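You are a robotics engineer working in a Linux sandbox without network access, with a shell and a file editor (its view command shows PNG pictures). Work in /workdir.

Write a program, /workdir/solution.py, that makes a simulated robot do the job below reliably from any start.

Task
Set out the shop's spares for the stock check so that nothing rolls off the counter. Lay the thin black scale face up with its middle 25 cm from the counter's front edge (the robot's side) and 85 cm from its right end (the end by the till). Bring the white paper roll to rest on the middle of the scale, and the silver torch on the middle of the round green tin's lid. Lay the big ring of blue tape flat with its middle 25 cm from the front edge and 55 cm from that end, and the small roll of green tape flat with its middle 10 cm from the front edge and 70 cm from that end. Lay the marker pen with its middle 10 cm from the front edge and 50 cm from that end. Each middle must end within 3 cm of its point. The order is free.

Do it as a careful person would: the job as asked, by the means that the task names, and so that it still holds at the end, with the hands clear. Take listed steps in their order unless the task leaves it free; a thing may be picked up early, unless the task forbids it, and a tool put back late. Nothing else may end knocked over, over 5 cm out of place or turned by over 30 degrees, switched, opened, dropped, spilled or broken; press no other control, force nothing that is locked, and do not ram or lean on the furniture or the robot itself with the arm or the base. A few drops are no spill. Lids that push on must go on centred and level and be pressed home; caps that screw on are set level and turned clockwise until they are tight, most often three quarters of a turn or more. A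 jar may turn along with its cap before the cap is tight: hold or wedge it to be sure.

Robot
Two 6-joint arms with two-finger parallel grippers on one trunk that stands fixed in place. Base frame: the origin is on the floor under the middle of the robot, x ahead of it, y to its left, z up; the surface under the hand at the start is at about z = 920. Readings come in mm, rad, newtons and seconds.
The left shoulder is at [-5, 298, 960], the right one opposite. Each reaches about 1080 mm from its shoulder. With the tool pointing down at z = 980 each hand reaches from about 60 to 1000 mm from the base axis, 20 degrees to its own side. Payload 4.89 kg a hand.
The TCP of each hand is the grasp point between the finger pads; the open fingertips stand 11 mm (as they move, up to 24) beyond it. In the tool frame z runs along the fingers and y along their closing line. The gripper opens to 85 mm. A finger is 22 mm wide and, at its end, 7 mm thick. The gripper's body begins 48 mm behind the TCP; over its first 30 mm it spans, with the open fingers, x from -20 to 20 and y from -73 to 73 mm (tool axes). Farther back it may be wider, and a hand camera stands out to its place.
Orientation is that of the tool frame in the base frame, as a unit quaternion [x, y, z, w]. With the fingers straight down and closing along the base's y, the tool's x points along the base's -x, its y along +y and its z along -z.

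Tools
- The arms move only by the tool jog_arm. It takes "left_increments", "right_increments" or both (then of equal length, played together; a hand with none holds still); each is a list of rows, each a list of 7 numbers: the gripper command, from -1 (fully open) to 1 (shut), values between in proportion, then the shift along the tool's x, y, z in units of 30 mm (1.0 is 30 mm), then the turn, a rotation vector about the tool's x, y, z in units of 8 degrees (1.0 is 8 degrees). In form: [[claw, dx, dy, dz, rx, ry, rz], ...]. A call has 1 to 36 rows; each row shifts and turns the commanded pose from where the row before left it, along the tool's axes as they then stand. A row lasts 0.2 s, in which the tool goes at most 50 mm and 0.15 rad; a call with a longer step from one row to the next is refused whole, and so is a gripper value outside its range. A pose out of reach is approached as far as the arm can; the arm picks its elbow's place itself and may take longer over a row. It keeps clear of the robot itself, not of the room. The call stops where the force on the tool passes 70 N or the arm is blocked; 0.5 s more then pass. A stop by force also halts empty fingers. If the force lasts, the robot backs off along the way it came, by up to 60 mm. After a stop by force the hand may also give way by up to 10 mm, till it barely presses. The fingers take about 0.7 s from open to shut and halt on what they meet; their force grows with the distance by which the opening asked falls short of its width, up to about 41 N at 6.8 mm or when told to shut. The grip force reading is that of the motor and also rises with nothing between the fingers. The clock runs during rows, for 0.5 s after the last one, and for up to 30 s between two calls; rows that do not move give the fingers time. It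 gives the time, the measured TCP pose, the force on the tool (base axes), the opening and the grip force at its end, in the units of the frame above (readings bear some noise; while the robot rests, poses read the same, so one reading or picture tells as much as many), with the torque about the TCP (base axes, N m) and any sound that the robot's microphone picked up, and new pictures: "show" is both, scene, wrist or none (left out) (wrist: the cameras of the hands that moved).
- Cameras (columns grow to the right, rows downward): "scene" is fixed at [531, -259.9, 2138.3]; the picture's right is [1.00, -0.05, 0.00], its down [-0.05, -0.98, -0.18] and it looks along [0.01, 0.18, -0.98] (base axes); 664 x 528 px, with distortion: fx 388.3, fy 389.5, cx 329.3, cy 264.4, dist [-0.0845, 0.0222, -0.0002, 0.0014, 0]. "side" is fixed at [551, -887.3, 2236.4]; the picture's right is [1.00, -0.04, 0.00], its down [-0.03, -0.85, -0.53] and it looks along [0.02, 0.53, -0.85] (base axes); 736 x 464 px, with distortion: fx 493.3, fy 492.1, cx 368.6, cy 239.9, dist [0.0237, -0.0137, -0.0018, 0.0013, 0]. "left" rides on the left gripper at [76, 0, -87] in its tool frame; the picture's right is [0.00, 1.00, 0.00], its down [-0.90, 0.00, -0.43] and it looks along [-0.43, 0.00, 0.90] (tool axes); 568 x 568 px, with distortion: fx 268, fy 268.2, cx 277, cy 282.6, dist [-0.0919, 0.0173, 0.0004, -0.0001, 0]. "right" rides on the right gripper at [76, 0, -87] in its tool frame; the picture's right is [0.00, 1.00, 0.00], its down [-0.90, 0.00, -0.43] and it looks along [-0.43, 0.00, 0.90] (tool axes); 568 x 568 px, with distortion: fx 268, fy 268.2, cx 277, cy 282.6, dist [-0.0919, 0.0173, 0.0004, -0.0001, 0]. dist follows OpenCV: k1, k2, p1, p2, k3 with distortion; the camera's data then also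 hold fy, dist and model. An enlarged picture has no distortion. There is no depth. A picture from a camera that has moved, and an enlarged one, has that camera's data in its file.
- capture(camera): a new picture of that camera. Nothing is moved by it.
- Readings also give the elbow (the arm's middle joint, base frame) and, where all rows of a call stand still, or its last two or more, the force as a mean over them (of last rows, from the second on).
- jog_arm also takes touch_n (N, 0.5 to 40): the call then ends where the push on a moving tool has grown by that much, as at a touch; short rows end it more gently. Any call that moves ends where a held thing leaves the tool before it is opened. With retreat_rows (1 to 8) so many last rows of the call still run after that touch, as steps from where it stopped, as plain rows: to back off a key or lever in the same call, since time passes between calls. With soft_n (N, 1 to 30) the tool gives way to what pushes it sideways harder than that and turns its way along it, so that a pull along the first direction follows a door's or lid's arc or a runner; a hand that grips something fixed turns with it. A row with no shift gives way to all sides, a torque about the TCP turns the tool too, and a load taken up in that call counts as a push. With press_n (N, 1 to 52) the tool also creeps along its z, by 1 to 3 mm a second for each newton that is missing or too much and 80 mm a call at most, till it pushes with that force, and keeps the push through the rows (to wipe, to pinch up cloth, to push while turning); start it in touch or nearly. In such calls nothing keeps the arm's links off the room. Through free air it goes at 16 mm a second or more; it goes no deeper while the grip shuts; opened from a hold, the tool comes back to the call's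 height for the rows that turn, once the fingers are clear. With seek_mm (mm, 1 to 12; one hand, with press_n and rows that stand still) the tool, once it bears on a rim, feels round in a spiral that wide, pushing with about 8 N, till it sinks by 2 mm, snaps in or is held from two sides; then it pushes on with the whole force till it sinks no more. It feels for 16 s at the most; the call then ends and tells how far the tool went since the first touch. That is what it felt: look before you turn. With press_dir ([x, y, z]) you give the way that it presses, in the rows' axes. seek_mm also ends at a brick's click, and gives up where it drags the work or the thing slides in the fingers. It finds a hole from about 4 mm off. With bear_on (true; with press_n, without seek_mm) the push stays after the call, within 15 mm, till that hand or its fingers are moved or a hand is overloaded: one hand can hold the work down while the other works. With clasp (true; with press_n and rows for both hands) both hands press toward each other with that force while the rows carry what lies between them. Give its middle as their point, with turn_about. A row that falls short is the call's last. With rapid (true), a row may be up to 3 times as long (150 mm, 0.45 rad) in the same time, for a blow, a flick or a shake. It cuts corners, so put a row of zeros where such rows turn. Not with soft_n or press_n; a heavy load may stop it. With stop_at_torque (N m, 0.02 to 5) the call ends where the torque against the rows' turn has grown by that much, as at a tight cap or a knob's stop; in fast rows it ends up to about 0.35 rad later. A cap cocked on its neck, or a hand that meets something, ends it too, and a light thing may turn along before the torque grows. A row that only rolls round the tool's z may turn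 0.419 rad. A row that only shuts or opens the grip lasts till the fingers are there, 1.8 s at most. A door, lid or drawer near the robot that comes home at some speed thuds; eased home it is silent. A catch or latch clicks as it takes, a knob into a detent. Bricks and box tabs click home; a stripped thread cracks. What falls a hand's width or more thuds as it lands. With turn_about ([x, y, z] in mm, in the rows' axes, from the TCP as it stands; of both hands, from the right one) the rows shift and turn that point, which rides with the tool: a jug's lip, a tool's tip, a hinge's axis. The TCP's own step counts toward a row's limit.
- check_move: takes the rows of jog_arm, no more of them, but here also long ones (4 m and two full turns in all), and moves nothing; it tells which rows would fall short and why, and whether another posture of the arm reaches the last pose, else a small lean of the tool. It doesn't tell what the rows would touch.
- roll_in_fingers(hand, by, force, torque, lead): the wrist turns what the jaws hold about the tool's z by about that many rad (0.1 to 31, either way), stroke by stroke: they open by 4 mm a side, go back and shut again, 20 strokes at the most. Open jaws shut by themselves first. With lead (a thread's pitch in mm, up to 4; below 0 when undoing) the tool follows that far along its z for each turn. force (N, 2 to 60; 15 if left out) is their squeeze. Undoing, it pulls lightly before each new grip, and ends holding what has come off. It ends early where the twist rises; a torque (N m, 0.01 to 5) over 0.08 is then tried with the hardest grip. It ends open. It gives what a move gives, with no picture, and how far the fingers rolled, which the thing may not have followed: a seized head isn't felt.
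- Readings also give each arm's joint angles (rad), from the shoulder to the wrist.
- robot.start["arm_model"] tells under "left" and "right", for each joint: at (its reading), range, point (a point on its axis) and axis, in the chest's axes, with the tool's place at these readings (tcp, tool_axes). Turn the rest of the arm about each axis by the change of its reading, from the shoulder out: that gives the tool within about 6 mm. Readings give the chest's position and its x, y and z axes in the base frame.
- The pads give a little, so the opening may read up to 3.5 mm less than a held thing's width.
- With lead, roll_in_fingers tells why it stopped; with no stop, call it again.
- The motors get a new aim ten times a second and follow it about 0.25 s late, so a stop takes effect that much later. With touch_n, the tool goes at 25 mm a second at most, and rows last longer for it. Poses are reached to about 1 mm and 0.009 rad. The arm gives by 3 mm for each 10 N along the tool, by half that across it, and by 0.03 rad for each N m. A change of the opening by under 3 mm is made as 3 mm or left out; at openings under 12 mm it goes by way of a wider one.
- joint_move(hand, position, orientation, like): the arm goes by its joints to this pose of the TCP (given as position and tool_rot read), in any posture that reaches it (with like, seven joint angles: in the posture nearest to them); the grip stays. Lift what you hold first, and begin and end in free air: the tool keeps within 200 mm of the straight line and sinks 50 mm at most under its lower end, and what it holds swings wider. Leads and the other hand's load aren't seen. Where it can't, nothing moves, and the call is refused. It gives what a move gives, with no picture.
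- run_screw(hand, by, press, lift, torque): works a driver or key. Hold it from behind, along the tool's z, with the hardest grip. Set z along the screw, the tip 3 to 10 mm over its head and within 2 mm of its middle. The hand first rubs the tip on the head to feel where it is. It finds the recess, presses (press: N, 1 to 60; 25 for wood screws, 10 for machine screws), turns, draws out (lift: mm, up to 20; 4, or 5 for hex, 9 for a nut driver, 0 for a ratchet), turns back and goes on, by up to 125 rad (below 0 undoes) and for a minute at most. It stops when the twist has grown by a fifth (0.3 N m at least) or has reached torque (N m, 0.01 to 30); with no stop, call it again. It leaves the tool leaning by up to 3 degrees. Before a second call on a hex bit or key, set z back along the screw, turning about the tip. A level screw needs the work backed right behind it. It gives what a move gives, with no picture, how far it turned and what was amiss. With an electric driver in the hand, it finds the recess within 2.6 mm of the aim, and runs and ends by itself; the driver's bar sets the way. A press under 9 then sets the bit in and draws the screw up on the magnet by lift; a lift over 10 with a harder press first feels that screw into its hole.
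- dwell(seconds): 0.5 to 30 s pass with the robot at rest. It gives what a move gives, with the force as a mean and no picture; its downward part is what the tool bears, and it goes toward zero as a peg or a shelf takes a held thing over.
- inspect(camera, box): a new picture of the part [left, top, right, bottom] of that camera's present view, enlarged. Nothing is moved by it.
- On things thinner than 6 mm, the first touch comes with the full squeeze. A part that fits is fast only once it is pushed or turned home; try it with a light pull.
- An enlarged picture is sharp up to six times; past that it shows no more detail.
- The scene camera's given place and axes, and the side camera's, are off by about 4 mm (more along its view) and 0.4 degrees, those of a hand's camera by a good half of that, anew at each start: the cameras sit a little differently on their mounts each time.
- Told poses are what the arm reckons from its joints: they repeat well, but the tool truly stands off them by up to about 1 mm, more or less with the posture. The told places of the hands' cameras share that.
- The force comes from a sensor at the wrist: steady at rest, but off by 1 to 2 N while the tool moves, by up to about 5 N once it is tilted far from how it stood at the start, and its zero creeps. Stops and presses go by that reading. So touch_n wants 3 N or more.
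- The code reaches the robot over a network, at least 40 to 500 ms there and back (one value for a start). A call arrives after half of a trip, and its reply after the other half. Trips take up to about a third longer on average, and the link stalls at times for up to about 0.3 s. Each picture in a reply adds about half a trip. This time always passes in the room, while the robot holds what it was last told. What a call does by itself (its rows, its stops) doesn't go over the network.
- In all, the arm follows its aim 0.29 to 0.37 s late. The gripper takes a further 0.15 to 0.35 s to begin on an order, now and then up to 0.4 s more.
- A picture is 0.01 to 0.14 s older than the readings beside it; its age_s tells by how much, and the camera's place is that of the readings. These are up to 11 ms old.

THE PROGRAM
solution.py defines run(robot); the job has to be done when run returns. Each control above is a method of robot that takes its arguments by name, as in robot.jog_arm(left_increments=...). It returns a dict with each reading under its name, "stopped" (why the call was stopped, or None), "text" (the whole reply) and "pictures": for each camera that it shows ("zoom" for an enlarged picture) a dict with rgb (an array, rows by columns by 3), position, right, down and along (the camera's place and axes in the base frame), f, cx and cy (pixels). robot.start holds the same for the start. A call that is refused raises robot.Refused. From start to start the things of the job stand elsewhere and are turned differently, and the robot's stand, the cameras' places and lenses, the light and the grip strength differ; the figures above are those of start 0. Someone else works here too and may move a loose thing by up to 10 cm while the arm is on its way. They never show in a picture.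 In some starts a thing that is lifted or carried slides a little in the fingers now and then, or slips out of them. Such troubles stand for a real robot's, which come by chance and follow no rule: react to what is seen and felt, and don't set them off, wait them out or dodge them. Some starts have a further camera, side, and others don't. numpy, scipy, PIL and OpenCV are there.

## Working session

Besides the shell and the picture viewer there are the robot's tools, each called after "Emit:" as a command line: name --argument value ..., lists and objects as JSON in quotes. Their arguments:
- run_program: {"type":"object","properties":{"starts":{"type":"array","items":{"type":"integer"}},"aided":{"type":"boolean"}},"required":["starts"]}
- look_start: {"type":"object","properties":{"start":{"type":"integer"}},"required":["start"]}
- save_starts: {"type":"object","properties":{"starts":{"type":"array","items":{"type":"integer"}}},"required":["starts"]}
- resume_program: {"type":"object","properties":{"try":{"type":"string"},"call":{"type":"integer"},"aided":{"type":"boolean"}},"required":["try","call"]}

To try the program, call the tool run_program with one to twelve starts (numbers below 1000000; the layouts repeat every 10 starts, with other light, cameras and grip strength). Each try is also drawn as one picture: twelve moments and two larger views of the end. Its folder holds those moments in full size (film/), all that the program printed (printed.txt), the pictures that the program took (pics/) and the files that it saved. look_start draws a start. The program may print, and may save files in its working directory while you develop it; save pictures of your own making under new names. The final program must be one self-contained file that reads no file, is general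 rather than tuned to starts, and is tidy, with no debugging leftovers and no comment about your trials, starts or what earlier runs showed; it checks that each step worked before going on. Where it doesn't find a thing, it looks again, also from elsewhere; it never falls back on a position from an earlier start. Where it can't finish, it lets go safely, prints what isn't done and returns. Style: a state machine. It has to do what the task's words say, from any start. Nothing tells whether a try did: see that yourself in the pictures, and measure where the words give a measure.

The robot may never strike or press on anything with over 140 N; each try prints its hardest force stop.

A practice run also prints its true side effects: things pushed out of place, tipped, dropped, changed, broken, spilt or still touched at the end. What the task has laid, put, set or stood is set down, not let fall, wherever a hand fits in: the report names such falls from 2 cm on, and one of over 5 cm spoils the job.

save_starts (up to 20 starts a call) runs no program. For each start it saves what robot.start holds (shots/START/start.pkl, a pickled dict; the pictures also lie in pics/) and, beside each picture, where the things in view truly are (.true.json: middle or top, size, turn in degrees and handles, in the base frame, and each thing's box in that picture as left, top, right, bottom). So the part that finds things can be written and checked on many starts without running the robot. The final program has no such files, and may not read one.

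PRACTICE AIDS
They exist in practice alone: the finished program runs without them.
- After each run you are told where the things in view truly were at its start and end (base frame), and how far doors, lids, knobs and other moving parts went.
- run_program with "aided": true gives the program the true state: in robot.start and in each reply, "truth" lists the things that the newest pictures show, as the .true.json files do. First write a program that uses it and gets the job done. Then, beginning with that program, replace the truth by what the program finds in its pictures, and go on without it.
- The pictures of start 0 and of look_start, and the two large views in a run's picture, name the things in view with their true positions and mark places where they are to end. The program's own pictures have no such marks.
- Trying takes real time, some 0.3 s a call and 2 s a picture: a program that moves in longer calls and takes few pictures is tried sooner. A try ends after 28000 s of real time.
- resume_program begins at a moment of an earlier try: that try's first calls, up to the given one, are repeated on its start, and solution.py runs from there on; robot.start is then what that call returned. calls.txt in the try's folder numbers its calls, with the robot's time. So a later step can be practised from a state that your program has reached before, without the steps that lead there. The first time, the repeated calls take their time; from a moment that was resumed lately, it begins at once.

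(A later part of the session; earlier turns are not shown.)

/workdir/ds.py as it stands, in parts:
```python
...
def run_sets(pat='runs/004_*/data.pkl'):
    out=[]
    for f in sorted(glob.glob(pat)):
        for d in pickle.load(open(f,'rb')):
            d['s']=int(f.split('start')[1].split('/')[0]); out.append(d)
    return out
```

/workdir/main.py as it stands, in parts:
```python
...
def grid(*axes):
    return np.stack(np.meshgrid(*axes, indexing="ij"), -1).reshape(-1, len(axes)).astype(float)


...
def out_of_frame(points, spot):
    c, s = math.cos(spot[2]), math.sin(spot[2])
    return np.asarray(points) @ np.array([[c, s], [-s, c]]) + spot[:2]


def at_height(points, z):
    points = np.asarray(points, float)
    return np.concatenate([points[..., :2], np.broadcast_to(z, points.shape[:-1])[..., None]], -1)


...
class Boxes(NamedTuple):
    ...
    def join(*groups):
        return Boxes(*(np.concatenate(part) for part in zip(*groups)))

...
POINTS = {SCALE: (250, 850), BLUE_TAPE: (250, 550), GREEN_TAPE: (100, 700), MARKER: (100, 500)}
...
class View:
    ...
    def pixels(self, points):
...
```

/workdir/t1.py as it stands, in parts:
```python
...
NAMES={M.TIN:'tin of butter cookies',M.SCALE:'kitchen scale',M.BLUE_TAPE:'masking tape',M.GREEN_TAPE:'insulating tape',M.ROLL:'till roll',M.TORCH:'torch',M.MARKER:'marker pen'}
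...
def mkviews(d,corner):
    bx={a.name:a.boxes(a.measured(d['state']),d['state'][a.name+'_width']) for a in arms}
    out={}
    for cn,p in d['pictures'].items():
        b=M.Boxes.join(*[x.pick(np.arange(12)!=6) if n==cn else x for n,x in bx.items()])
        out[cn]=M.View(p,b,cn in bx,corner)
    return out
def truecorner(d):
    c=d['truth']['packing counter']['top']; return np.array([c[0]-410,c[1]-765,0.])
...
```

```bash
cd /workdir && cat src/p3_things.py src/p4_view.py
```

```text
# ---------------------------------------------------------------- the things
# A thing lies at a spot (x, y, yaw). Its model tells where its outline falls in a picture, which
# colour sets that outline off, and which colours lie on marks inside it.

class Slab:
    """An upright thing whose plan is a rectangle with round corners: also a disc or a ring."""

    def __init__(self, name, size, corner, colour, marks, hole=0.0):
        self.name, self.size, self.corner, self.hole = name, np.array(size, float), corner, hole
        self.colour, self.marks = colour, marks
        self.height = self.mark_height = size[2]
        self.straight = self.size[:2] / 2 - corner
        self.radius = np.linalg.norm(self.straight) + corner
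        self.yaws = np.arange(0, math.pi, math.pi / 24) if self.straight.any() else np.zeros(1)
        angles = np.arange(0.5, 32) * math.pi / 16
        if self.straight.any():
            along = np.linspace(-1, 1, 9)
            sides = [np.c_[along, np.full(9, side)] for side in (-1, 1)]
            points = np.concatenate(sides + [side[:, ::-1] for side in sides]) * self.straight
            angles = np.repeat([-math.pi / 2, math.pi / 2, math.pi, 0.0], 9)
        else:
            points = np.zeros((len(angles), 2))
        self.rim, self.rim_angles = points + corner * heading(angles)[:, :2], angles

    def outline(self, spots, base, eye, gap):
        """Points that a camera at eye sees gap outside the outline, for each spot."""
        normals = heading(spots[:, 2:] + self.rim_angles)
        points = lay_out(self.rim, spots, base) + gap * normals
        points[..., 2] += np.where(((eye - points) * normals).sum(-1) > 0, 2.0, self.height)
        return points

    def mark_points(self, marks, spots, base, eye):
        return lay_out(marks, spots, base + self.height)

    def margin(self, points, spot):
        """How far points lie outside its plan (below zero: inside)."""
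        beyond = np.abs(into_frame(points, spot)) - self.straight
        return np.linalg.norm(np.maximum(beyond, 0), axis=-1) + np.minimum(beyond.max(-1), 0) - self.corner


class Bar:
    """A round thing that lies on its side; profile lists (place along its axis, radius)."""

    def __init__(self, name, profile, axis_height, colour, marks, two_ended=False):
        self.name, self.axis_height, self.colour, self.marks = name, axis_height, colour, marks
        self.places, self.radii = np.array(profile, float).T
        self.height = axis_height + self.radii.max()
        self.size = np.array([np.ptp(self.places), 2 * self.radii.max(), self.height])
        self.radius = np.linalg.norm(self.size[:2]) / 2
        self.yaws = np.arange(0, math.pi * (1 if two_ended else 2), math.pi / 18)

    def _facing(self, along, across, spots, base, eye):
        """Points in the plane through its axis that faces the eye."""
        axis = heading(spots[:, 2:])
        middles = at_height(spots, base + self.axis_height)[:, None]
        return middles + along[..., None] * axis + across[..., None] * unit(np.cross(middles - eye, axis))

    def outline(self, spots, base, eye, gap):
        """Points that a camera at eye sees gap outside the outline, for each spot."""
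        along = np.linspace(self.places[0] + 6, self.places[-1] - 6, 9)
        across = np.interp(along, self.places, self.radii) + gap
        parts = [self._facing(along, side * across, spots, base, eye) for side in (-1, 1)]
        share = np.linspace(-0.6, 0.6, 5)
        for place, radius in ((self.places[0], self.radii[0]), (self.places[-1], self.radii[-1])):
            sight = unit(self._facing(np.array([place]), np.zeros(1), spots, base, eye) - eye)
            cosine = np.abs((sight * heading(spots[:, 2:])).sum(-1))
            bulge = (radius * np.sqrt(1 - share ** 2) * cosine + gap) / np.sqrt(1 - cosine ** 2)
            parts.append(self._facing(place + np.sign(place) * bulge, share * radius, spots, base, eye))
        return np.concatenate(parts, 1)

    def mark_points(self, marks, spots, base, eye):
        return self._facing(marks[:, 0], marks[:, 1], spots, base, eye)

    def margin(self, points, spot):
        """How far points lie outside its plan (below zero: inside)."""
        along, across = np.moveaxis(into_frame(points, spot), -1, 0)
        beyond = np.stack([np.abs(along) - self.size[0] / 2,
                           np.abs(across) - np.interp(along, self.places, self.radii)], -1)
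        return np.linalg.norm(np.maximum(beyond, 0), axis=-1) + np.minimum(beyond.max(-1), 0)


def lay_out(points, spots, z):
    """Points of a thing's plan in the base frame, for each of its spots, at its height z."""
    yaw = spots[:, 2:]
    return (at_height(spots, z)[:, None] + points[:, :1] * heading(yaw)
            + points[:, 1:] * heading(yaw + math.pi / 2))


def circle(radius, count=16):
    return radius * heading(np.arange(count) * 2 * math.pi / count)[:, :2]


SCALE = Slab("scale", (220, 170, 18), 20, "plain", [("plain", grid(range(-90, 91, 45), range(-60, 61, 40)))])
TIN = Slab("tin", (190, 190, 78), 95, "other", [("green", circle(85)), ("plain", circle(55))])
BLUE_TAPE = Slab("blue tape", (112, 112, 25), 56, "blue",
                 [("blue", circle(47)), ("not blue", circle(22, 8))], hole=36)
GREEN_TAPE = Slab("green tape", (62, 62, 19), 31, "green",
                  [("green", circle(25)), ("not green", circle(8, 8))], hole=16)
ROLL = Bar("paper roll", [(-40, 33), (40, 33)], 33, "white",
           [("white", grid([-26, 0, 26], [-18, 0, 18]))], two_ended=True)
TORCH = Bar("torch", [(-83.5, 15.5), (25, 15.5), (45, 21), (83.5, 22)], 20, "plain",
            [("plain", grid(range(-70, 71, 20), [-7, 7]))])
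MARKER = Bar("marker pen", [(-67.5, 8.5), (67.5, 9)], 9, "plain",
             [("white", grid(range(-48, 13, 12), [0])), ("not white", grid(range(32, 57, 8), [0]))])
THINGS = (TIN, SCALE, BLUE_TAPE, GREEN_TAPE, ROLL, TORCH, MARKER)
STANDS = (TIN, SCALE)           # what other things can lie on

# Goals on the counter: distance from its front edge and from its right end.
POINTS = {SCALE: (250, 850), BLUE_TAPE: (250, 550), GREEN_TAPE: (100, 700), MARKER: (100, 500)}
# Goals on the middle of another thing.
STAND_OF = {ROLL: SCALE, TORCH: TIN}


# ---------------------------------------------------------------- seeing

class View:
    """One picture, turned into maps of how much each pixel differs from the counter's colour."""
    COARSE = 4                  # pixels to a cell of the masks and of the counter's colour

    def __init__(self, picture, robot_boxes, on_hand, corner):
        self.eye = np.array(picture["position"], float)
        self.axes = np.array([picture["right"], picture["down"], picture["along"]], float).T
        self.focal = np.array([picture["f"], picture.get("fy", picture["f"])])
        self.centre = np.array([picture["cx"], picture["cy"]])
        self.dist = np.array(picture.get("dist", np.zeros(5)), float)
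        self.on_hand = on_hand
        self.size = picture["rgb"].shape[1::-1]
        self.cells = (self.size[0] // self.COARSE, self.size[1] // self.COARSE)
        rays = self._rays()
        hidden = robot_boxes.hide(self.eye, rays).reshape(self.cells[::-1])
        free = ~ndimage.binary_dilation(hidden, iterations=2)
        self.maps = self._colours(picture["rgb"], free & self._on_counter(rays, corner))
        self.seen = cv2.resize(free.astype(np.float32), self.size)

    def _rays(self):
        rows, columns = (grid(range(self.cells[1]), range(self.cells[0])).T + 0.5) * self.COARSE - 0.5
        pixels = (np.c_[columns, rows] - self.centre) / self.focal
        ideal = cv2.undistortPoints(pixels[:, None], np.eye(3), self.dist)[:, 0]
        return np.c_[ideal, np.ones(len(ideal))] @ self.axes.T

    def _on_counter(self, rays, corner):
        landing = self.eye + rays * (TOP - self.eye[2]) / np.minimum(rays[:, 2:], -1e-3)
        local = into_frame(landing, corner)
        return ((local > 0) & (local < WORK_AREA)).all(1).reshape(self.cells[::-1])

    def _colours(self, rgb, region):
        """The counter is bluish; white, grey and black are all warmer, and shadows are not."""
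        red, green, blue = cv2.split(np.log(cv2.GaussianBlur(rgb.astype(np.float32), (0, 0), 0.7) + 4))
        tones = cv2.merge([red - blue, green - (red + blue) / 2, (red + green + blue) / 3])
        cells = cv2.resize(tones, self.cells, interpolation=cv2.INTER_AREA)
        sample = cells[region] if region.any() else cells.reshape(-1, 3)
        cool = np.abs(sample[:, 0] - np.percentile(sample[:, 0], 20, method="lower")) < 0.04
        usual = ground = np.median(sample[cool], 0)
        for _ in range(3):
            weight = (region & (np.abs(cells - ground)[..., :2] < 0.055).all(-1)).astype(np.float32)
            ground = ((cv2.GaussianBlur(cells * weight[..., None], (0, 0), 10) + 0.01 * usual)
                      / (cv2.GaussianBlur(weight, (0, 0), 10)[..., None] + 0.01))
        warmth, greenness, self.light = cv2.split(tones - cv2.resize(ground, self.size))
        maps = {"green": ramp(greenness, 0.12, 0.32), "blue": ramp(-warmth, 0.12, 0.35)}
        maps["plain"] = ramp(warmth, 0.04, 0.13) * (1 - maps["green"])
        maps["white"] = maps["plain"] * ramp(self.light, -0.05, 0.35)
        maps["other"] = np.minimum(maps["plain"] + maps["green"] + maps["blue"], 1)
        maps.update({"not " + name: 1 - values for name, values in maps.items()})
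        return maps

    def pixels(self, points):
        local = (points - self.eye) @ self.axes
        depth = np.maximum(local[..., 2], 1e-3)
        x, y = np.clip(local[..., 0] / depth, -1.5, 1.5), np.clip(local[..., 1] / depth, -1.5, 1.5)
        k1, k2, p1, p2, k3 = self.dist
        r2 = x * x + y * y
        gain = 1 + r2 * (k1 + r2 * (k2 + r2 * k3))
        bent = np.stack([x * gain + 2 * p1 * x * y + p2 * (r2 + 2 * x * x),
                         y * gain + 2 * p2 * x * y + p1 * (r2 + 2 * y * y)], -1)
        return (bent * self.focal + self.centre).astype(np.float32)

    def read(self, colour, points):
        """How much of that colour shows at rows of points, and whether they are in sight."""
        pixels = self.pixels(points)
        return [cv2.remap(image, pixels, None, cv2.INTER_LINEAR) for image in (self.maps[colour], self.seen)]

    def grain(self, spot):
        """The size of a pixel at that spot."""
        return np.linalg.norm(at_height(spot, TOP) - self.eye) / self.focal[0]

    def match(self, thing, spots, base, gap):
        """For each spot: how well the thing's outline and its marks fit, and the share in sight."""
        inside, inside_seen = self.read(thing.colour, thing.outline(spots, base, self.eye, -gap))
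        outside, outside_seen = self.read(thing.colour, thing.outline(spots, base, self.eye, gap))
        seen = inside_seen * outside_seen
        edge = ((inside - outside) * seen).sum(1) / (seen.sum(1) + 1)
        marks = np.ones(len(spots))
        for colour, points in thing.marks:
            shown, mark_seen = self.read(colour, thing.mark_points(points, spots, base, self.eye))
            marks = np.minimum(marks, ((shown * mark_seen).sum(1) + 0.25) / (mark_seen.sum(1) + 0.5))
        return edge, marks, seen.mean(1)

    def fit(self, thing, spot, base):
        """The spot near by at which the thing fits best, its score, and the share in sight."""
        turns = [0] if len(thing.yaws) == 1 else range(-2, 3)
        spots = spot + grid(range(-2, 3), range(-2, 3), turns) * [5.0, 5.0, 5.0 / thing.radius]
        edge, marks, _ = self.match(thing, spots, base, 5.0)
        spot, slack = spots[np.argmax(edge + 0.3 * marks)], 1.5 + 0.7 * self.grain(spot)
        nudges = np.diag([1.0, 1.0, (len(thing.yaws) > 1) / thing.radius])
        for tolerance in (8.0, 5.0, slack, slack):
            offsets, clear, slopes = self._edges(thing, spot, base, nudges)
            weights = clear / (1 + (offsets / tolerance) ** 4)
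            normal = (slopes.T * weights) @ slopes + np.diag([0.3, 0.3, 0.3, 5.0])
            change = np.linalg.solve(normal, (slopes.T * weights) @ offsets)
            spot = spot + change[:3] @ nudges
        misfit = offsets - slopes @ np.r_[change[:3], np.clip(change[3], -2.5, 2.5)]
        _, marks, seen = self.match(thing, spot[None], base, 7.0)
        outline = np.mean(clear / (1 + (misfit / slack) ** 4)) / (seen[0] + 0.02)
        return spot, float(min(outline, 1.0) * marks[0]), float(seen[0])

    def _edges(self, thing, spot, base, nudges):
        """Along the model's outline: how far outside it the picture's edge lies, how clear that
        edge is, and how far each nudge of the spot, or a swelling by blur, moves the outline out."""
        gaps = np.linspace(-7.0, 7.0, 15)
        outline, outer = (thing.outline(spot[None], base, self.eye, gap)[0] for gap in (0.0, 1.0))
        shown, seen = self.read(thing.colour, outline + gaps[:, None, None] * (outer - outline))
        inside, outside = shown[:3].mean(0), shown[-2:].mean(0)
        filled = np.clip((shown - outside) / np.maximum(inside - outside, 0.1), 0, 1)
        pixels = self.pixels(outline)
        moved = self.pixels(thing.outline(spot + nudges, base, self.eye, 0.0)) - pixels
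        outward = self.pixels(outer) - pixels
        slopes = (moved * outward).sum(-1) / ((outward ** 2).sum(-1) + 1e-9)
        clear = ramp(inside - outside, 0.15, 0.6) * seen.min(0)
        return filled.sum(0) - len(gaps) / 2, clear, np.c_[slopes.T, np.ones(len(outline))]

    def guesses(self, thing, places, base):
        """The few spots, out of these places at any yaw, at which the thing may lie."""
        colour, points = thing.marks[0]
        if len(thing.yaws) == 1:
            points = thing.mark_points(points[::2], at_height(places, 0.0), base, self.eye)
        else:
            points = at_height(places, base + thing.height / 2)[:, None]
        shown, seen = self.read(colour, points)
        spots = at_height(places, 0.0)[(shown * seen).mean(1) > 0.5]
        if not len(spots):
            return []
        tries = [spots + [0, 0, yaw] for yaw in thing.yaws]
        scores = [np.prod(self.match(thing, turned, base, 6.0), 0) for turned in tries]
        spots, scores, found = np.concatenate(tries), np.concatenate(scores), []
        while len(found) < 3 and scores.max() > 0.2:
            found.append(spots[scores.argmax()])
            scores[np.linalg.norm(spots[:, :2] - found[-1][:2], axis=1) < 35] = 0
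        return found


class Sighting(NamedTuple):
    spot: np.ndarray
    base: float                 # height of what it lies on
    score: float = 1.0
    exact: bool = True          # seen by a hand's camera, which is truer than a fixed one


def confirm(thing, views, spot, base):
    """Fit the thing in every view that shows that spot, and pool what they say."""
    shares = [view.match(thing, spot[None], base, 3.0)[2][0] for view in views]
    fits = [(view, *view.fit(thing, spot, base)) for view, share in zip(views, shares) if share > 0.5]
    if not fits:
        return Sighting(spot, base, 0.0, False)
    weights = [seen ** 2 / view.grain(spot) for view, _, _, seen in fits]
    score = float(np.average([fit[2] for fit in fits], weights=weights))
    exact = [fit for fit in fits if fit[0].on_hand and fit[2] > 0.6 * score]
    weights = [(quality * seen ** 2 / view.grain(spot)) ** 2 + 1e-9 for view, _, quality, seen in exact or fits]
    return Sighting(np.average([fit[1] for fit in exact or fits], 0, weights), base, score, bool(exact))


def find_corner(views):
    """The counter's front right corner as a spot whose x axis points away from the robot, or None."""
    def contrast(corners, line, across, gap):
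        total, count = np.zeros(len(corners)), np.full(len(corners), 10.0)
        for view in views:
            outer, outer_seen = view.read("other", lay_out(line - gap * across, corners, TOP))
            inner, inner_seen = view.read("other", lay_out(line + gap * across, corners, TOP))
            total += ((outer - inner) * outer_seen * inner_seen).sum(1)
            count += (outer_seen * inner_seen).sum(1)
        return total / count

    def best(corners, edges, gap):
        scores = np.array([contrast(corners, *edge, gap) for edge in edges])
        index = scores.sum(0).argmax()
        return corners[index], scores[:, index].min()

    front = grid([0], range(20, 1300, 10)), np.array([1, 0])
    end = grid(range(20, 450, 5), [0]), np.array([0, 1])
    corner, _ = best(grid(range(200, 800, 6), [-700], np.arange(-0.2, 0.21, 0.01)), [front], 8.0)
    corner, _ = best(corner + heading(corner[2] + math.pi / 2) * np.arange(-400, 400, 4)[:, None], [end], 8.0)
    for step in (3.0, 1.0):
        around = grid(*[range(-4, 5)] * 3) * [step, step, step / 1000]
        corner, _ = best(corner + around, [front, end], step + 1.5)
    return corner if best(corner[None], [front, end], 8.0)[1] > 0.5 else None
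```

```bash
cd /workdir && cat lib0.py ds.py t1.py t2.py t3.py mont.py solution.py; ls runs; ls runs/004_start20 | head -30
```

```text
import numpy as np, cv2, pickle, math
from scipy.spatial.transform import Rotation as Rot
def down(yaw=0.0):
    return Rot.from_euler('z',yaw).as_matrix()@np.diag([-1.0,1,-1])
def project(c,P):
    P=np.asarray(P,float)-c['position']
    z=P@c['along']; x=P@c['right']/z; y=P@c['down']/z
    d=c.get('dist')
    if d is not None:
        k1,k2,p1,p2,k3=d; r2=x*x+y*y; g=1+k1*r2+k2*r2*r2+k3*r2**3
        x,y=x*g+2*p1*x*y+p2*(r2+2*x*x), y*g+p1*(r2+2*y*y)+2*p2*x*y
    return np.stack([c['f']*x+c['cx'],c.get('fy',c['f'])*y+c['cy']],-1)
class R:
    def __init__(s,robot):
        s.r=robot; s.last=robot.start; s.claw={'left':-1,'right':-1}
    def pose(s,h):
        return np.array(s.last[h+'_position'],float),Rot.from_quat(s.last[h+'_tool_rot']).as_matrix()
    def rows(s,h,p,Rm,step=45,turn=0.13,start=None):
        p0,R0=start or s.pose(h)
        p=np.array(p,float)
        rv=Rot.from_matrix(R0.T@Rm).as_rotvec()
        n=max(1,int(math.ceil(max(np.linalg.norm(p-p0)/step,np.linalg.norm(rv)/turn))))
        out=[]
        for i in range(n):
            Ri=R0@Rot.from_rotvec(rv*i/n).as_matrix()
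            out.append([s.claw[h],*(Ri.T@(p-p0)/n/30),*(rv/n/math.radians(8))])
        return [[float(v) for v in r] for r in out]
    def jog(s,h,rows,**k):
        for i in range(0,len(rows),36):
            s.last=s.r.jog_arm(**{h+'_increments':rows[i:i+36]},**k)
            if s.last['stopped']: print('stopped',s.last['stopped']); break
        return s.last
    def move(s,h,p,Rm,step=45,turn=0.13,**k):
        r=s.jog(h,s.rows(h,p,Rm,step,turn),**k)
        print(h,'->',np.round(p,1),'at',r[h+'_position'],'F',r[h+'_ft_force'],'w',r[h+'_width'],'t',r['t'])
        return r
    def grip(s,h,c,n=1,**k):
        s.claw[h]=c
        r=s.jog(h,[[c,0,0,0,0,0,0]]*n,**k)
        print(h,'grip',c,'w',r[h+'_width'],'gf',r[h+'_gripper_force'],'F',r[h+'_ft_force'],'t',r['t'])
        return r
def tilt(yaw,az,ang):
    """tool down with yaw, then leaned so that the fingers point toward azimuth az by ang"""
    ax=np.array([math.sin(az),-math.cos(az),0])
    return Rot.from_rotvec(ax*ang).as_matrix()@down(yaw)
def truth(o,n):
    for t in o.get('truth',[]):
        if t['name']==n: return t
def show(o,n):
    t=truth(o,n)
    print('   truth',n,t and (t['centre'],t['yaw'],t['tilt']),'t',o.get('t'))
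import pickle,json,glob,numpy as np,os
def start_sets():
    out=[]
    for s in sorted(int(x) for x in os.listdir('shots')):
        d=pickle.load(open(f'shots/{s}/start.pkl','rb')); T={}
        for f in glob.glob(f'shots/{s}/pics/*.true.json'):
            for t in json.load(open(f))['things']: T[t['name']]=t
        out.append(dict(s=s,tag='start',pictures=d['pictures'],truth=T,state=d))
    return out
def run_sets(pat='runs/004_*/data.pkl'):
    out=[]
    for f in sorted(glob.glob(pat)):
        for d in pickle.load(open(f,'rb')):
            d['s']=int(f.split('start')[1].split('/')[0]); out.append(d)
    return out
from ds import *; import main as M, time, math, cv2
from PIL import Image
NAMES={M.TIN:'tin of butter cookies',M.SCALE:'kitchen scale',M.BLUE_TAPE:'masking tape',M.GREEN_TAPE:'insulating tape',M.ROLL:'till roll',M.TORCH:'torch',M.MARKER:'marker pen'}
st=pickle.load(open('shots/0/start.pkl','rb'))
arms=[M.Arm(n,st) for n in('left','right')]
def mkviews(d,corner):
    bx={a.name:a.boxes(a.measured(d['state']),d['state'][a.name+'_width']) for a in arms}
    out={}
    for cn,p in d['pictures'].items():
        b=M.Boxes.join(*[x.pick(np.arange(12)!=6) if n==cn else x for n,x in bx.items()])
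        out[cn]=M.View(p,b,cn in bx,corner)
    return out
def truecorner(d):
    c=d['truth']['packing counter']['top']; return np.array([c[0]-410,c[1]-765,0.])
if __name__=='__main__':
    print([(a.base,a.upper,a.fore,a.wrist,a.offset,a.hand) for a in arms])
    sets=run_sets(); ims=[]
    for d in sets:
        if d['tag']!='over': continue
        t=time.time(); V=mkviews(d,np.array([550,-700,0.])); t1=time.time()
        c=M.find_corner([V['left'],V['right']]); cs=M.find_corner([V['scene']])
        print(d['s'],truecorner(d),np.round(c-truecorner(d),3),cs is not None and np.round(cs-truecorner(d),3),round(t1-t,2),round(time.time()-t1,2))
        if d['s'] in(24,29):
            for cn,v in V.items():
                im=d['pictures'][cn]['rgb'].astype(float); im[...,0]+=(1-v.seen)*80; im[...,1]+=v.maps['other']*60
                ims.append(np.pad(np.clip(im,0,255).astype(np.uint8),((0,568-im.shape[0]),(0,0),(0,0))))
    Image.fromarray(np.vstack([np.hstack(ims[:3]),np.hstack(ims[3:])])).save('my/a.png')
from t1 import *
import collections,sys
np.set_printoptions(precision=2,suppress=True,linewidth=200)
E=collections.defaultdict(list); tt=0
sets=run_sets()
if len(sys.argv)>1: sets=start_sets()
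for d in sets:
    if d['tag'] not in('over','start'): 
        n=[k for k,v in NAMES.items() if v==d['tag']]
        if not n: continue
        th=n[0]; V=list(mkviews(d,truecorner(d)).values()); tr=d['truth'][d['tag']]
        t0=np.array([*tr['centre'][:2],math.radians(tr['yaw']+(90 if th is M.SCALE else 0))])
        s=M.confirm(th,V,t0+[3,-3,0.03],M.TOP); E['close '+th.name].append([s.score,*(s.spot-t0)[:2],math.degrees(s.spot[2]-t0[2]) if len(th.yaws)>1 else 0,0]); continue
    c=truecorner(d); V=list(mkviews(d,c).values())
    places=M.out_of_frame(M.grid(range(0,600,8),range(0,1520,8)),c)
    for th,n in NAMES.items():
        if n not in d['truth']: continue
        t=time.time()
        G=[]
        for v in V:
            for g in v.guesses(th,places,M.TOP):
                if all(M.distance(g,h)>15 or abs(M.wrap(g[2]-h[2]))>0.3 for h in G): G.append(g)
        S=sorted([M.confirm(th,V,g,M.TOP) for g in G],key=lambda s:-s.score); tt+=time.time()-t
        tr=d['truth'][n]; t0=np.array([*tr['centre'][:2],math.radians(tr['yaw']+(90 if th is M.SCALE else 0))])
        if not S: print('none',d['s'],n); continue
        s=S[0]; sec=max([x.score for x in S if M.distance(x.spot,t0)>30]+[0])
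        ya=M.wrap(2*(s.spot[2]-t0[2]))/2 if th in(M.SCALE,M.ROLL) else M.wrap(s.spot[2]-t0[2]) if len(th.yaws)>1 else 0
        E[th.name].append([s.score,*(s.spot-t0)[:2],math.degrees(ya),sec])
        if M.distance(s.spot,t0)>15 or s.score<0.45 or sec>0.4: print(d['s'],n,s,t0,sec)
for k,v in E.items():
    v=np.array(v); print(f'{k:18s} score',np.percentile(v[:,0],[0,50,100]),'err mean',v[:,1:4].mean(0),'max',abs(v[:,1:4]).max(0),'second',v[:,4].max().round(2))
print(tt)
from t1 import *
import sys
sets=run_sets(); rows=[]
for th,n in NAMES.items():
    R=[]
    for d in sets:
        if d['tag']!=n: continue
        V=mkviews(d,truecorner(d)); cn,v=list(V.items())[0]; tr=d['truth'][n]
        t0=np.array([*tr['centre'][:2],math.radians(tr['yaw']+(90 if th is M.SCALE else 0))])
        sp,sc,se=v.fit(th,t0,M.TOP)
        im=d['pictures'][cn]['rgb'].copy(); m=np.dstack([v.maps[th.colour]*255]*3).astype(np.uint8)
        uv=v.pixels(th.outline(sp[None],M.TOP,v.eye,0))[0]; c=uv.mean(0); h=np.abs(uv-c).max()+12
        A=np.array([[120/h,0,120-c[0]*120/h],[0,120/h,120-c[1]*120/h]])
        o=[cv2.warpAffine(x,A,(240,240)) for x in(im,m)]
        for x in o:
            for p in uv: cv2.circle(x,tuple(int(round(k)) for k in A@np.r_[p,1]),1,(255,0,0),-1)
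        cv2.putText(o[0],f'{d["s"]} {sc:.2f} {se:.2f}',(3,14),0,0.5,(255,255,0))
        R.append((sc,np.hstack(o)))
    R.sort(key=lambda r:r[0]); rows.append(np.hstack([R[0][1],R[1][1],R[5][1]]))
Image.fromarray(np.vstack(rows)).save('my/a.png')
import sys
from PIL import Image
out=sys.argv[1]; cols=int(sys.argv[2]); sc=float(sys.argv[3]); fs=sys.argv[4:]
ims=[Image.open(f).convert('RGB') for f in fs]
ims=[i.resize((int(i.width*sc),int(i.height*sc)),Image.LANCZOS) for i in ims]
w=max(i.width for i in ims); h=max(i.height for i in ims)
W=Image.new('RGB',(w*cols,h*((len(ims)+cols-1)//cols)))
for k,i in enumerate(ims): W.paste(i,((k%cols)*w,(k//cols)*h))
W.save(out)
import sys,time; sys.path.insert(0,'/workdir')
from lib0 import *
def run(robot):
    T={t['name']:t for t in robot.start['truth']}
    r=R(robot); data=[]
    def keep(tag,o,cams=None):
        tr={t['name']:t for t in o.get('truth',[])}
        for n,t in tr.items():
            if n in T and 'centre' in t and np.linalg.norm(np.subtract(t['centre'],T[n]['centre']))>3: print('MOVED',n,T[n]['centre'],T[n]['yaw'],t['centre'],t['yaw'],tag)
        T.update(tr)
        data.append(dict(tag=tag,pictures=o['pictures'],truth=dict(T),state={k:v for k,v in r.last.items() if k not in('pictures','truth')}))
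    def both(pl,Rl,pr,Rr,**k):
        a=r.rows('left',pl,Rl); b=r.rows('right',pr,Rr); n=max(len(a),len(b))
        a+=[[-1,0,0,0,0,0,0]]*(n-len(a)); b+=[[-1,0,0,0,0,0,0]]*(n-len(b))
        r.last=robot.jog_arm(left_increments=a,right_increments=b,**k); print(r.last['stopped'],r.last['left_position'],r.last['right_position'],r.last['t'])
        return r.last
    t0=time.time()
    o=both([540,330,1380],tilt(0,0,0.26),[540,-370,1380],tilt(0,0,0.26),show='both'); keep('over',o); print(list(o['pictures']),time.time()-t0)
    o=both([380,330,1380],tilt(0,0,0.5),[380,-370,1380],tilt(0,0,0.5),show='both'); keep('park',o); print(time.time()-t0)
    for h,n in [('left','torch'),('left','tin of butter cookies'),('left','kitchen scale'),('right','till roll'),('right','insulating tape'),('right','masking tape'),('right','marker pen')]:
        if n not in T: continue
        c=np.array(T[n]['centre']); b=np.array([60,420 if h=='left' else -420]); d=c[:2]-b
        yaw=0
        if n in('torch','marker pen','till roll'): yaw=math.radians((T[n]['yaw']+91)%180-91)
        if n=='till roll': r.move('left',[380,330,1380],tilt(0,0,0.5))
        Rm=tilt(yaw,math.atan2(d[1],d[0]),float(np.clip((np.linalg.norm(d)-740)/300,0,0.5)))
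        o=r.move(h,c-Rm[:,2]*(150 if n!='tin of butter cookies' else 180),Rm,show='wrist'); keep(n,o)
    print(time.time()-t0)
    pickle.dump(data,open('data.pkl','wb'))
002_start0
003_start0
004_start20
004_start21
004_start22
004_start23
004_start24
004_start25
004_start26
004_start27
004_start28
004_start29
calls.txt
data.pkl
film
film.png
pics
printed.txt
solution.py
```

```bash
cd /workdir && python mont.py my/m0.png 2 1 start0/pics/000_scene.png start0/pics/000_side.png runs/003_start0/pics/036_left.png runs/003_start0/pics/060_right.png && cat runs/003_start0/solution.py && cat runs/003_start0/printed.txt | head -120
```

```text
import sys,time; sys.path.insert(0,'/workdir')
from lib0 import *
def run(robot):
    T={t['name']:t for t in robot.start['truth']}
    r=R(robot)
    t0=time.time()
    S='kitchen scale'
    c=np.array(T[S]['centre'])
    r.move('right',[400,-450,1250],down())
    # drag test from the top
    r.move('left',[c[0],c[1],1000],down())
    r.move('left',[c[0],c[1],956],down())
    o=r.move('left',[c[0],c[1],940],down(),step=1.5,touch_n=4); print(o['text'])
    p,_=r.pose('left')
    o=r.move('left',p+[0,20,0],down(),step=4,press_n=15); show(o,S); print(o['text'])
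    p,_=r.pose('left')
    o=r.move('left',p+[0,0,60],down(),show='scene'); show(o,S)
    c=np.array(truth(o,S)['centre'])
    # push along +x
    r.move('left',[c[0]-110-11-12,c[1],1000],down())
    r.move('left',[c[0]-110-11-12,c[1],936],down(),step=10)
    for k in range(4):
        o=r.move('left',[c[0]-110-11+(680-c[0])*(k+1)/4,c[1],936],down(),step=5); show(o,S)
    o=robot.capture(camera='left'); show(o,S)
    p,_=r.pose('left')
    r.move('left',p+[-10,0,0],down());o=r.move('left',p+[-10,0,100],down(),show='scene'); show(o,S)
    print('real',time.time()-t0)
    # torch
    N='torch'; c=np.array(truth(o,N)['centre']); Rm=down(math.pi/2)
    r.grip('left',-0.3)
    r.move('left',[c[0],c[1],1040],Rm)
    o=r.move('left',[c[0],c[1],943],Rm,step=15,show='wrist'); show(o,N)
    r.grip('left',1,2)
    o=r.move('left',[c[0],c[1],1060],Rm,step=20,show='wrist'); show(o,N)
    g=np.array(T['tin of butter cookies']['centre'])
    o=r.move('left',[g[0],g[1],1060],Rm,step=30); show(o,N)
    o=r.move('left',[g[0],g[1],1027],Rm,step=10); show(o,N)
    o=r.move('left',[g[0],g[1],1010],Rm,step=1,touch_n=3,show='wrist'); show(o,N)
    w=o['left_width']
    o=r.grip('left',1-2*(w+4)/85,3); show(o,N)
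    for k in range(3): o=robot.dwell(seconds=1); show(o,N)
    o=r.grip('left',1-2*(w+25)/85,3); show(o,N)
    p,_=r.pose('left')
    o=r.move('left',p+[0,0,80],Rm,step=15,show='wrist'); show(o,N)
    for k in range(3): o=robot.dwell(seconds=3); show(o,N)
    r.move('left',[400,450,1250],down())
    N='till roll'; o=robot.capture(camera='scene'); t=truth(o,N); c=np.array(t['centre']); Rm=down(math.radians(t['yaw']-180))
    r.move('right',[c[0],c[1],1040],Rm)
    o=r.move('right',[c[0],c[1],955],Rm,step=15,show='wrist'); show(o,N)
    r.grip('right',1,2)
    o=r.move('right',[c[0],c[1],1000],Rm,step=20,show='wrist'); show(o,N)
    g=np.array(truth(robot.capture(camera='scene'),S)['centre'])
    o=r.move('right',[g[0],g[1],1000],Rm,step=30); show(o,N)
    o=r.move('right',[g[0],g[1],979],Rm,step=10); show(o,N)
    o=r.move('right',[g[0],g[1],960],Rm,step=1,touch_n=3,show='wrist'); show(o,N)
    w=o['right_width']
    o=r.grip('right',1-2*(w+5)/85,3); show(o,N)
    for k in range(3): o=robot.dwell(seconds=1); show(o,N)
    o=r.grip('right',-1,3); show(o,N)
    p,_=r.pose('right')
    o=r.move('right',p+[0,0,80],Rm,step=15,show='wrist'); show(o,N)
    for k in range(5): o=robot.dwell(seconds=3); show(o,N)
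    print('real',time.time()-t0)
right -> [ 400 -450 1250] at [400.1, -449.3, 1249.1] F [-0.2, 0.0, 0.4] w 85.1 t 1.6
left -> [ 596.   65. 1000.] at [595.1, 64.6, 999.4] F [0.2, 0.2, 0.1] w 85.1 t 3.9
left -> [596.  65. 956.] at [596.3, 65.5, 955.6] F [0.1, -0.3, 0.6] w 85.1 t 4.9
stopped stopped in row 9 (left hand): the force on the tool changed by as much as was asked; the commanded pose now lies on the row's line, as far along as the tool got
left -> [596.  65. 940.] at [597.1, 65.3, 948.5] F [-0.8, -0.8, 0.4] w 85.1 t 7.3
t: 7.3
left_position: [597.1, 65.3, 948.5]
left_tool_rot: [0.0, 1.0, 0.0, 0.002]
left_ft_force: [-0.8, -0.8, 0.4]
left_torque: [0.1, -0.1, 0.0]
left_width: 85.1
left_gripper_force: 0.3
left_joint angles: [0.375, 0.414, 0.0, 1.576, 1.991, 1.573, 0.375]
left_elbow: [216.2, 350.9, 1348.9]
right_position: [399.9, -449.3, 1249.4]
right_tool_rot: [0.0, 1.0, 0.0, 0.0]
right_ft_force: [-0.1, 0.4, -0.1]
right_torque: [-0.07, 0.0, 0.01]
right_width: 85.1
right_gripper_force: 0.0
right_joint angles: [-0.489, -0.372, 0.0, 1.59, 1.218, 1.571, -0.489]
right_elbow: [-73.0, -341.0, 1356.0]
left joints allow a turn about the tool's z of: [3.316, -2.618]
chest position: [0.0, 0.1, 959.9]
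chest axes: [[1.0, 0.0, 0.0], [0.0, 1.0, 0.0], [0.0, 0.0, 1.0]]
stopped in row 9 (left hand): the force on the tool changed by as much as was asked; the commanded pose now lies on the row's line, as far along as the tool got
left -> [597.1  85.3 948.5] at [596.8, 82.0, 947.3] F [-0.2, -8.6, 13.2] w 86.8 t 9.0
   truth kitchen scale ([596.0, 66.0, 929.0], -90.0, 0) t 9.0
t: 9.0
left_position: [596.8, 82.0, 947.3]
left_tool_rot: [-0.001, 1.0, -0.01, 0.001]
left_ft_force: [-0.2, -8.6, 13.2]
left_torque: [-0.45, 0.14, 0.05]
left_width: 86.8
left_gripper_force: 4.2
left_joint angles: [0.342, 0.389, 0.0, 1.616, 2.014, 1.552, 0.342]
left_elbow: [209.8, 359.0, 1353.0]
right_position: [399.6, -449.5, 1249.4]
right_tool_rot: [0.0, 1.0, 0.0, 0.0]
right_ft_force: [-0.2, 0.1, 0.1]
right_torque: [-0.02, -0.02, 0.01]
right_width: 85.1
right_gripper_force: 0.0
right_joint angles: [-0.489, -0.372, 0.0, 1.59, 1.218, 1.571, -0.489]
right_elbow: [-73.0, -341.0, 1356.0]
left joints allow a turn about the tool's z of: [3.316, -2.618]
chest position: [-0.3, -0.1, 959.9]
chest axes: [[1.0, 0.0, 0.0003], [0.0, 1.0, 0.0002], [-0.0003, -0.0002, 1.0]]
stopped stopped in row 2 (left hand): the held thing left the tool; the commanded pose is now the measured one
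left -> [ 596.8   82.  1007.3] at [596.6, 84.5, 993.3] F [-0.8, 0.4, 0.4] w 85.1 t 10.2
   truth kitchen scale ([596.0, 66.0, 929.0], -90.0, 0) t 10.2
left -> [ 463.   66. 1000.] at [462.9, 65.8, 999.5] F [-0.3, -0.5, -0.2] w 85.1 t 11.7
left -> [463.  66. 936.] at [462.7, 66.3, 935.8] F [0.1, -0.4, 0.2] w 85.1 t 13.9
left -> [496.  66. 936.] at [495.6, 66.2, 936.5] F [-5.0, -0.6, 1.5] w 85.1 t 16.0
   truth kitchen scale ([616.0, 66.0, 929.0], -90.0, 0) t 16.0
left -> [517.  66. 936.] at [517.3, 65.7, 936.0] F [-3.8, -0.1, 2.3] w 85.1 t 17.9
   truth kitchen scale ([638.0, 66.0, 929.0], -90.0, 0) t 17.9
left -> [538.  66. 936.] at [537.8, 66.5, 936.9] F [-5.6, 0.7, 3.5] w 85.1 t 19.6
   truth kitchen scale ([658.0, 65.0, 929.0], -90.0, 0) t 19.6
left -> [559.  66. 936.] at [559.0, 66.1, 935.5] F [-3.8, 1.1, 3.7] w 85.1 t 21.4
   truth kitchen scale ([680.0, 66.0, 929.0], -90.0, 0) t 21.4
   truth kitchen scale ([680.0, 66.0, 929.0], -90.0, 0) t None
left -> [549.   66.1 935.5] at [549.9, 65.7, 934.7] F [-0.3, -0.5, -0.3] w 85.1 t 22.5
left -> [ 549.    66.1 1035.5] at [548.8, 65.6, 1036.4] F [-0.4, -0.6, -0.2] w 85.1 t 23.8
   truth kitchen scale ([680.0, 66.0, 929.0], -90.0, 0) t 23.8
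real 33.870357275009155
left grip -0.3 w 55.3 gf 0.0 F [0.1, 0.0, -0.2] t 25.4
left -> [ 473.  270. 1040.] at [471.3, 270.1, 1041.2] F [0.2, -0.7, 0.2] w 55.3 t 28.8
left -> [473. 270. 943.] at [473.3, 270.4, 943.6] F [-0.5, -0.1, 0.0] w 55.3 t 30.9
   truth torch ([473.0, 270.0, 942.0], -90.0, 0) t 30.9
left grip 1 w 29.6 gf 40.9 F [0.1, -0.1, 0.6] t 32.7
left -> [ 473.  270. 1060.] at [472.8, 270.4, 1059.8] F [-0.7, 0.0, -2.7] w 29.6 t 34.6
   truth torch ([473.0, 270.0, 1058.0], -90.0, 0) t 34.6
left -> [ 718.  376. 1060.] at [718.3, 375.3, 1059.8] F [0.3, -0.5, -2.0] w 29.6 t 37.2
   truth torch ([719.0, 375.0, 1058.0], -90.0, 0) t 37.2
left -> [ 718.  376. 1027.] at [717.9, 375.4, 1027.1] F [-0.9, -0.3, -1.2] w 29.6 t 38.9
   truth torch ([718.0, 375.0, 1026.0], -90.0, 1) t 38.9
stopped stopped in row 10 (left hand): the force on the tool changed by as much as was asked; the commanded pose now lies on the row's line, as far along as the tool got
left -> [ 718.  376. 1010.] at [718.2, 375.6, 1021.8] F [-0.1, -0.3, -2.2] w 29.6 t 41.5
   truth torch ([719.0, 375.0, 1020.0], -90.0, 0) t 41.5
left grip 0.2094117647058823 w 33.6 gf 0.0 F [0.1, -0.4, 0.0] t 43.1
   truth torch ([719.0, 375.0, 1020.0], -90.0, 0) t 43.1
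   truth torch ([719.0, 375.0, 1020.0], -90.0, 0) t 44.9
   truth torch ([719.0, 375.0, 1020.0], -90.0, 0) t 46.4
   truth torch ([719.0, 375.0, 1020.0], -90.0, 0) t 48.0
left grip -0.28470588235294114 w 54.3 gf 0.1 F [0.2, -0.6, 0.3] t 49.8
   truth torch ([719.0, 375.0, 1020.0], -90.0, 0) t 49.8
left -> [ 718.2  375.7 1102. ] at [717.7, 375.2, 1101.9] F [-0.5, -0.3, -0.2] w 54.3 t 51.7
   truth torch ([719.0, 375.0, 1020.0], -90.0, 0) t 51.7
   truth torch ([719.0, 375.0, 1020.0], -90.0, 0) t 55.4
   truth torch ([719.0, 375.0, 1020.0], -90.0, 0) t 59.0
   truth torch ([719.0, 375.0, 1020.0], -90.0, 0) t 62.5
left -> [ 400  450 1250] at [400.2, 449.1, 1251.1] F [-0.4, -0.9, -0.2] w 54.3 t 65.9
right -> [ 781.  -73. 1040.] at [781.1, -73.1, 1040.5] F [0.1, -0.7, 0.3] w 85.1 t 69.5
right -> [781. -73. 955.] at [781.5, -73.0, 954.7] F [0.1, 0.2, 0.2] w 85.1 t 71.5
   truth till roll ([781.0, -73.0, 953.0], 145.0, 0) t 71.5
right grip 1 w 62.9 gf 40.0 F [0.0, 0.6, 0.4] t 73.9
right -> [ 781.  -73. 1000.] at [781.4, -72.9, 998.6] F [-0.4, 0.3, -1.0] w 62.9 t 75.3
   truth till roll ([781.0, -73.0, 997.0], 145.0, 0) t 75.3
right -> [ 680.   66. 1000.] at [680.5, 66.1, 1000.2] F [0.1, -0.4, -1.2] w 62.9 t 77.5
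   truth till roll ([680.0, 66.0, 998.0], 145.0, 1) t 77.5
right -> [680.  66. 979.] at [679.4, 66.3, 978.8] F [-0.2, 0.5, -0.6] w 62.9 t 78.8
   truth till roll ([679.0, 66.0, 977.0], 145.0, 1) t 78.8
stopped stopped in row 10 (right hand): the force on the tool changed by as much as was asked; the commanded pose now lies on the row's line, as far along as the tool got
right -> [680.  66. 960.] at [679.5, 66.3, 973.0] F [-0.4, 0.3, 0.7] w 62.9 t 81.3
   truth till roll ([680.0, 66.0, 971.0], 145.0, 0) t 81.3
right grip -0.5976470588235296 w 68.0 gf 0.0 F [-0.4, 0.4, 0.3] t 82.9
   truth till roll ([680.0, 67.0, 971.0], 145.0, 0) t 82.9
   truth till roll ([680.0, 67.0, 971.0], 145.0, 0) t 84.5
   truth till roll ([680.0, 67.0, 971.0], 145.0, 0) t 86.1
   truth till roll ([680.0, 67.0, 971.0], 145.0, 0) t 87.7
right grip -1 w 84.7 gf 0.1 F [-0.2, 0.3, 0.6] t 89.4
   truth till roll ([680.0, 67.0, 971.0], 145.0, 0) t 89.4
right -> [ 679.5   66.3 1053. ] at [679.6, 66.1, 1052.9] F [0.3, 0.1, -0.4] w 84.7 t 91.3
   truth till roll ([680.0, 67.0, 971.0], 145.0, 0) t 91.3
   truth till roll ([680.0, 67.0, 971.0], 145.0, 0) t 95.0
   truth till roll ([680.0, 67.0, 971.0], 145.0, 0) t 98.8
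   truth till roll ([680.0, 67.0, 971.0], 145.0, 0) t 102.4
   truth till roll ([680.0, 67.0, 971.0], 145.0, 0) t 106.0
   truth till roll ([680.0, 67.0, 971.0], 145.0, 0) t 109.6
```

View /workdir/my/m0.png

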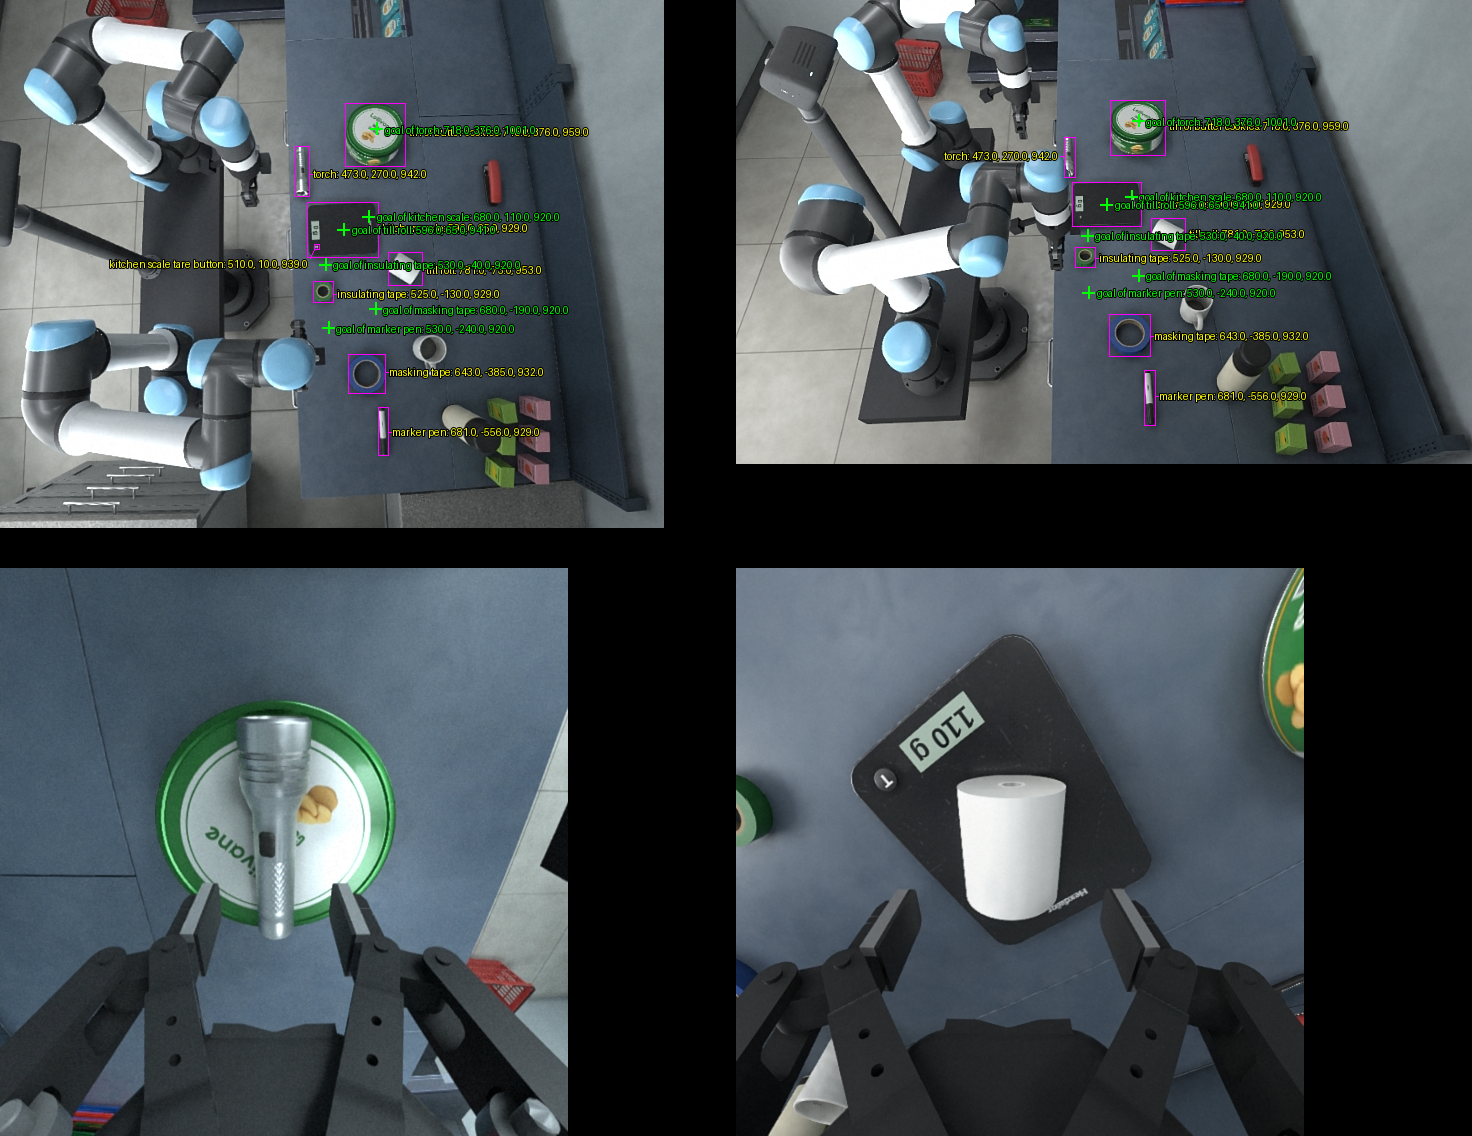

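```bash
cd /workdir && cat src/p[1-9]*.py > main.py && cat > t4.py <<'E'
from t1 import *
sets=[d for d in run_sets() if d['tag']=='over']
ims=[]
for d in sets:
    c=truecorner(d)
    print(d['s'],c[:2],' | '.join(f"{th.name[:6]} {int(d['truth'][n]['centre'][0]-c[0])},{int(d['truth'][n]['centre'][1]-c[1])},{int(d['truth'][n]['yaw'])}" for th,n in NAMES.items()))
    # top-down mosaic
    V=mkviews(d,c)
    P=M.at_height(M.out_of_frame(M.grid(range(700,-50,-2),range(1600,-50,-2)),c),920.).reshape(375,825,3)
    acc=np.zeros((375,825,3)); w=np.zeros((375,825,1))+1e-6
    v=V['scene']; px=v.pixels(P); im=cv2.remap(d['pictures']['scene']['rgb'],px,None,cv2.INTER_LINEAR)
    for th,p in M.POINTS.items(): cv2.drawMarker(im,(int((1600-p[1])/2),int((700-p[0])/2)),(255,255,0),0,12,2)
    cv2.putText(im,str(d['s']),(5,25),0,0.9,(255,255,0),2)
    ims.append(im)
Image.fromarray(np.vstack([np.hstack(ims[i:i+2]) for i in range(0,10,2)])).save('my/a.png')
print(sets[0]['truth'].keys())
E
python t4.py
```

```text
20 [ 430. -740.] tin 288,1116,-41 | scale 166,805,-90 | blue t 213,355,-121 | green  95,610,166 | paper  351,667,145 | torch 43,1010,-90 | marker 251,184,-90
21 [ 430. -790.] tin 330,1397,101 | scale 158,744,-90 | blue t 139,346,6 | green  116,517,-9 | paper  234,556,106 | torch 54,963,-90 | marker 77,92,-90
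22 [ 480. -790.] tin 301,1370,-97 | scale 109,988,-90 | blue t 202,300,131 | green  107,538,-167 | paper  232,636,-91 | torch 48,1283,-90 | marker 235,128,-90
23 [ 480. -790.] tin 271,1410,89 | scale 224,983,-90 | blue t 213,486,32 | green  90,591,85 | paper  358,609,108 | torch 63,961,-90 | marker 35,328,-90
24 [ 480. -840.] tin 296,1226,63 | scale 326,886,-90 | blue t 216,410,-95 | green  93,547,-70 | paper  276,579,134 | torch 126,1185,-90 | marker 301,261,-90
25 [ 480. -740.] tin 371,1286,70 | scale 150,792,-90 | blue t 208,296,-125 | green  94,547,-162 | paper  353,625,-92 | torch 190,1156,-90 | marker 97,328,-90
26 [ 480. -840.] tin 282,1150,162 | scale 163,605,-90 | blue t 191,294,92 | green  69,465,-13 | paper  350,599,-8 | torch 68,1089,-90 | marker 293,352,-90
27 [ 480. -790.] tin 344,1226,-176 | scale 202,736,-90 | blue t 209,428,174 | green  90,578,-19 | paper  397,646,-18 | torch 167,1151,-90 | marker 96,338,-90
28 [ 430. -790.] tin 343,1105,92 | scale 122,659,-90 | blue t 234,367,161 | green  117,493,-8 | paper  320,587,93 | torch 129,1097,-90 | marker 160,126,-90
29 [ 530. -790.] tin 347,1355,-4 | scale 232,724,-90 | blue t 203,242,117 | green  125,487,87 | paper  406,578,-142 | torch 50,1294,-90 | marker 39,114,-90
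dict_keys(['kitchen scale', 'packing counter', 'till roll', 'torch', 'tin of butter cookies', 'masking tape', 'insulating tape', 'marker pen', 'kitchen scale tare button'])
```

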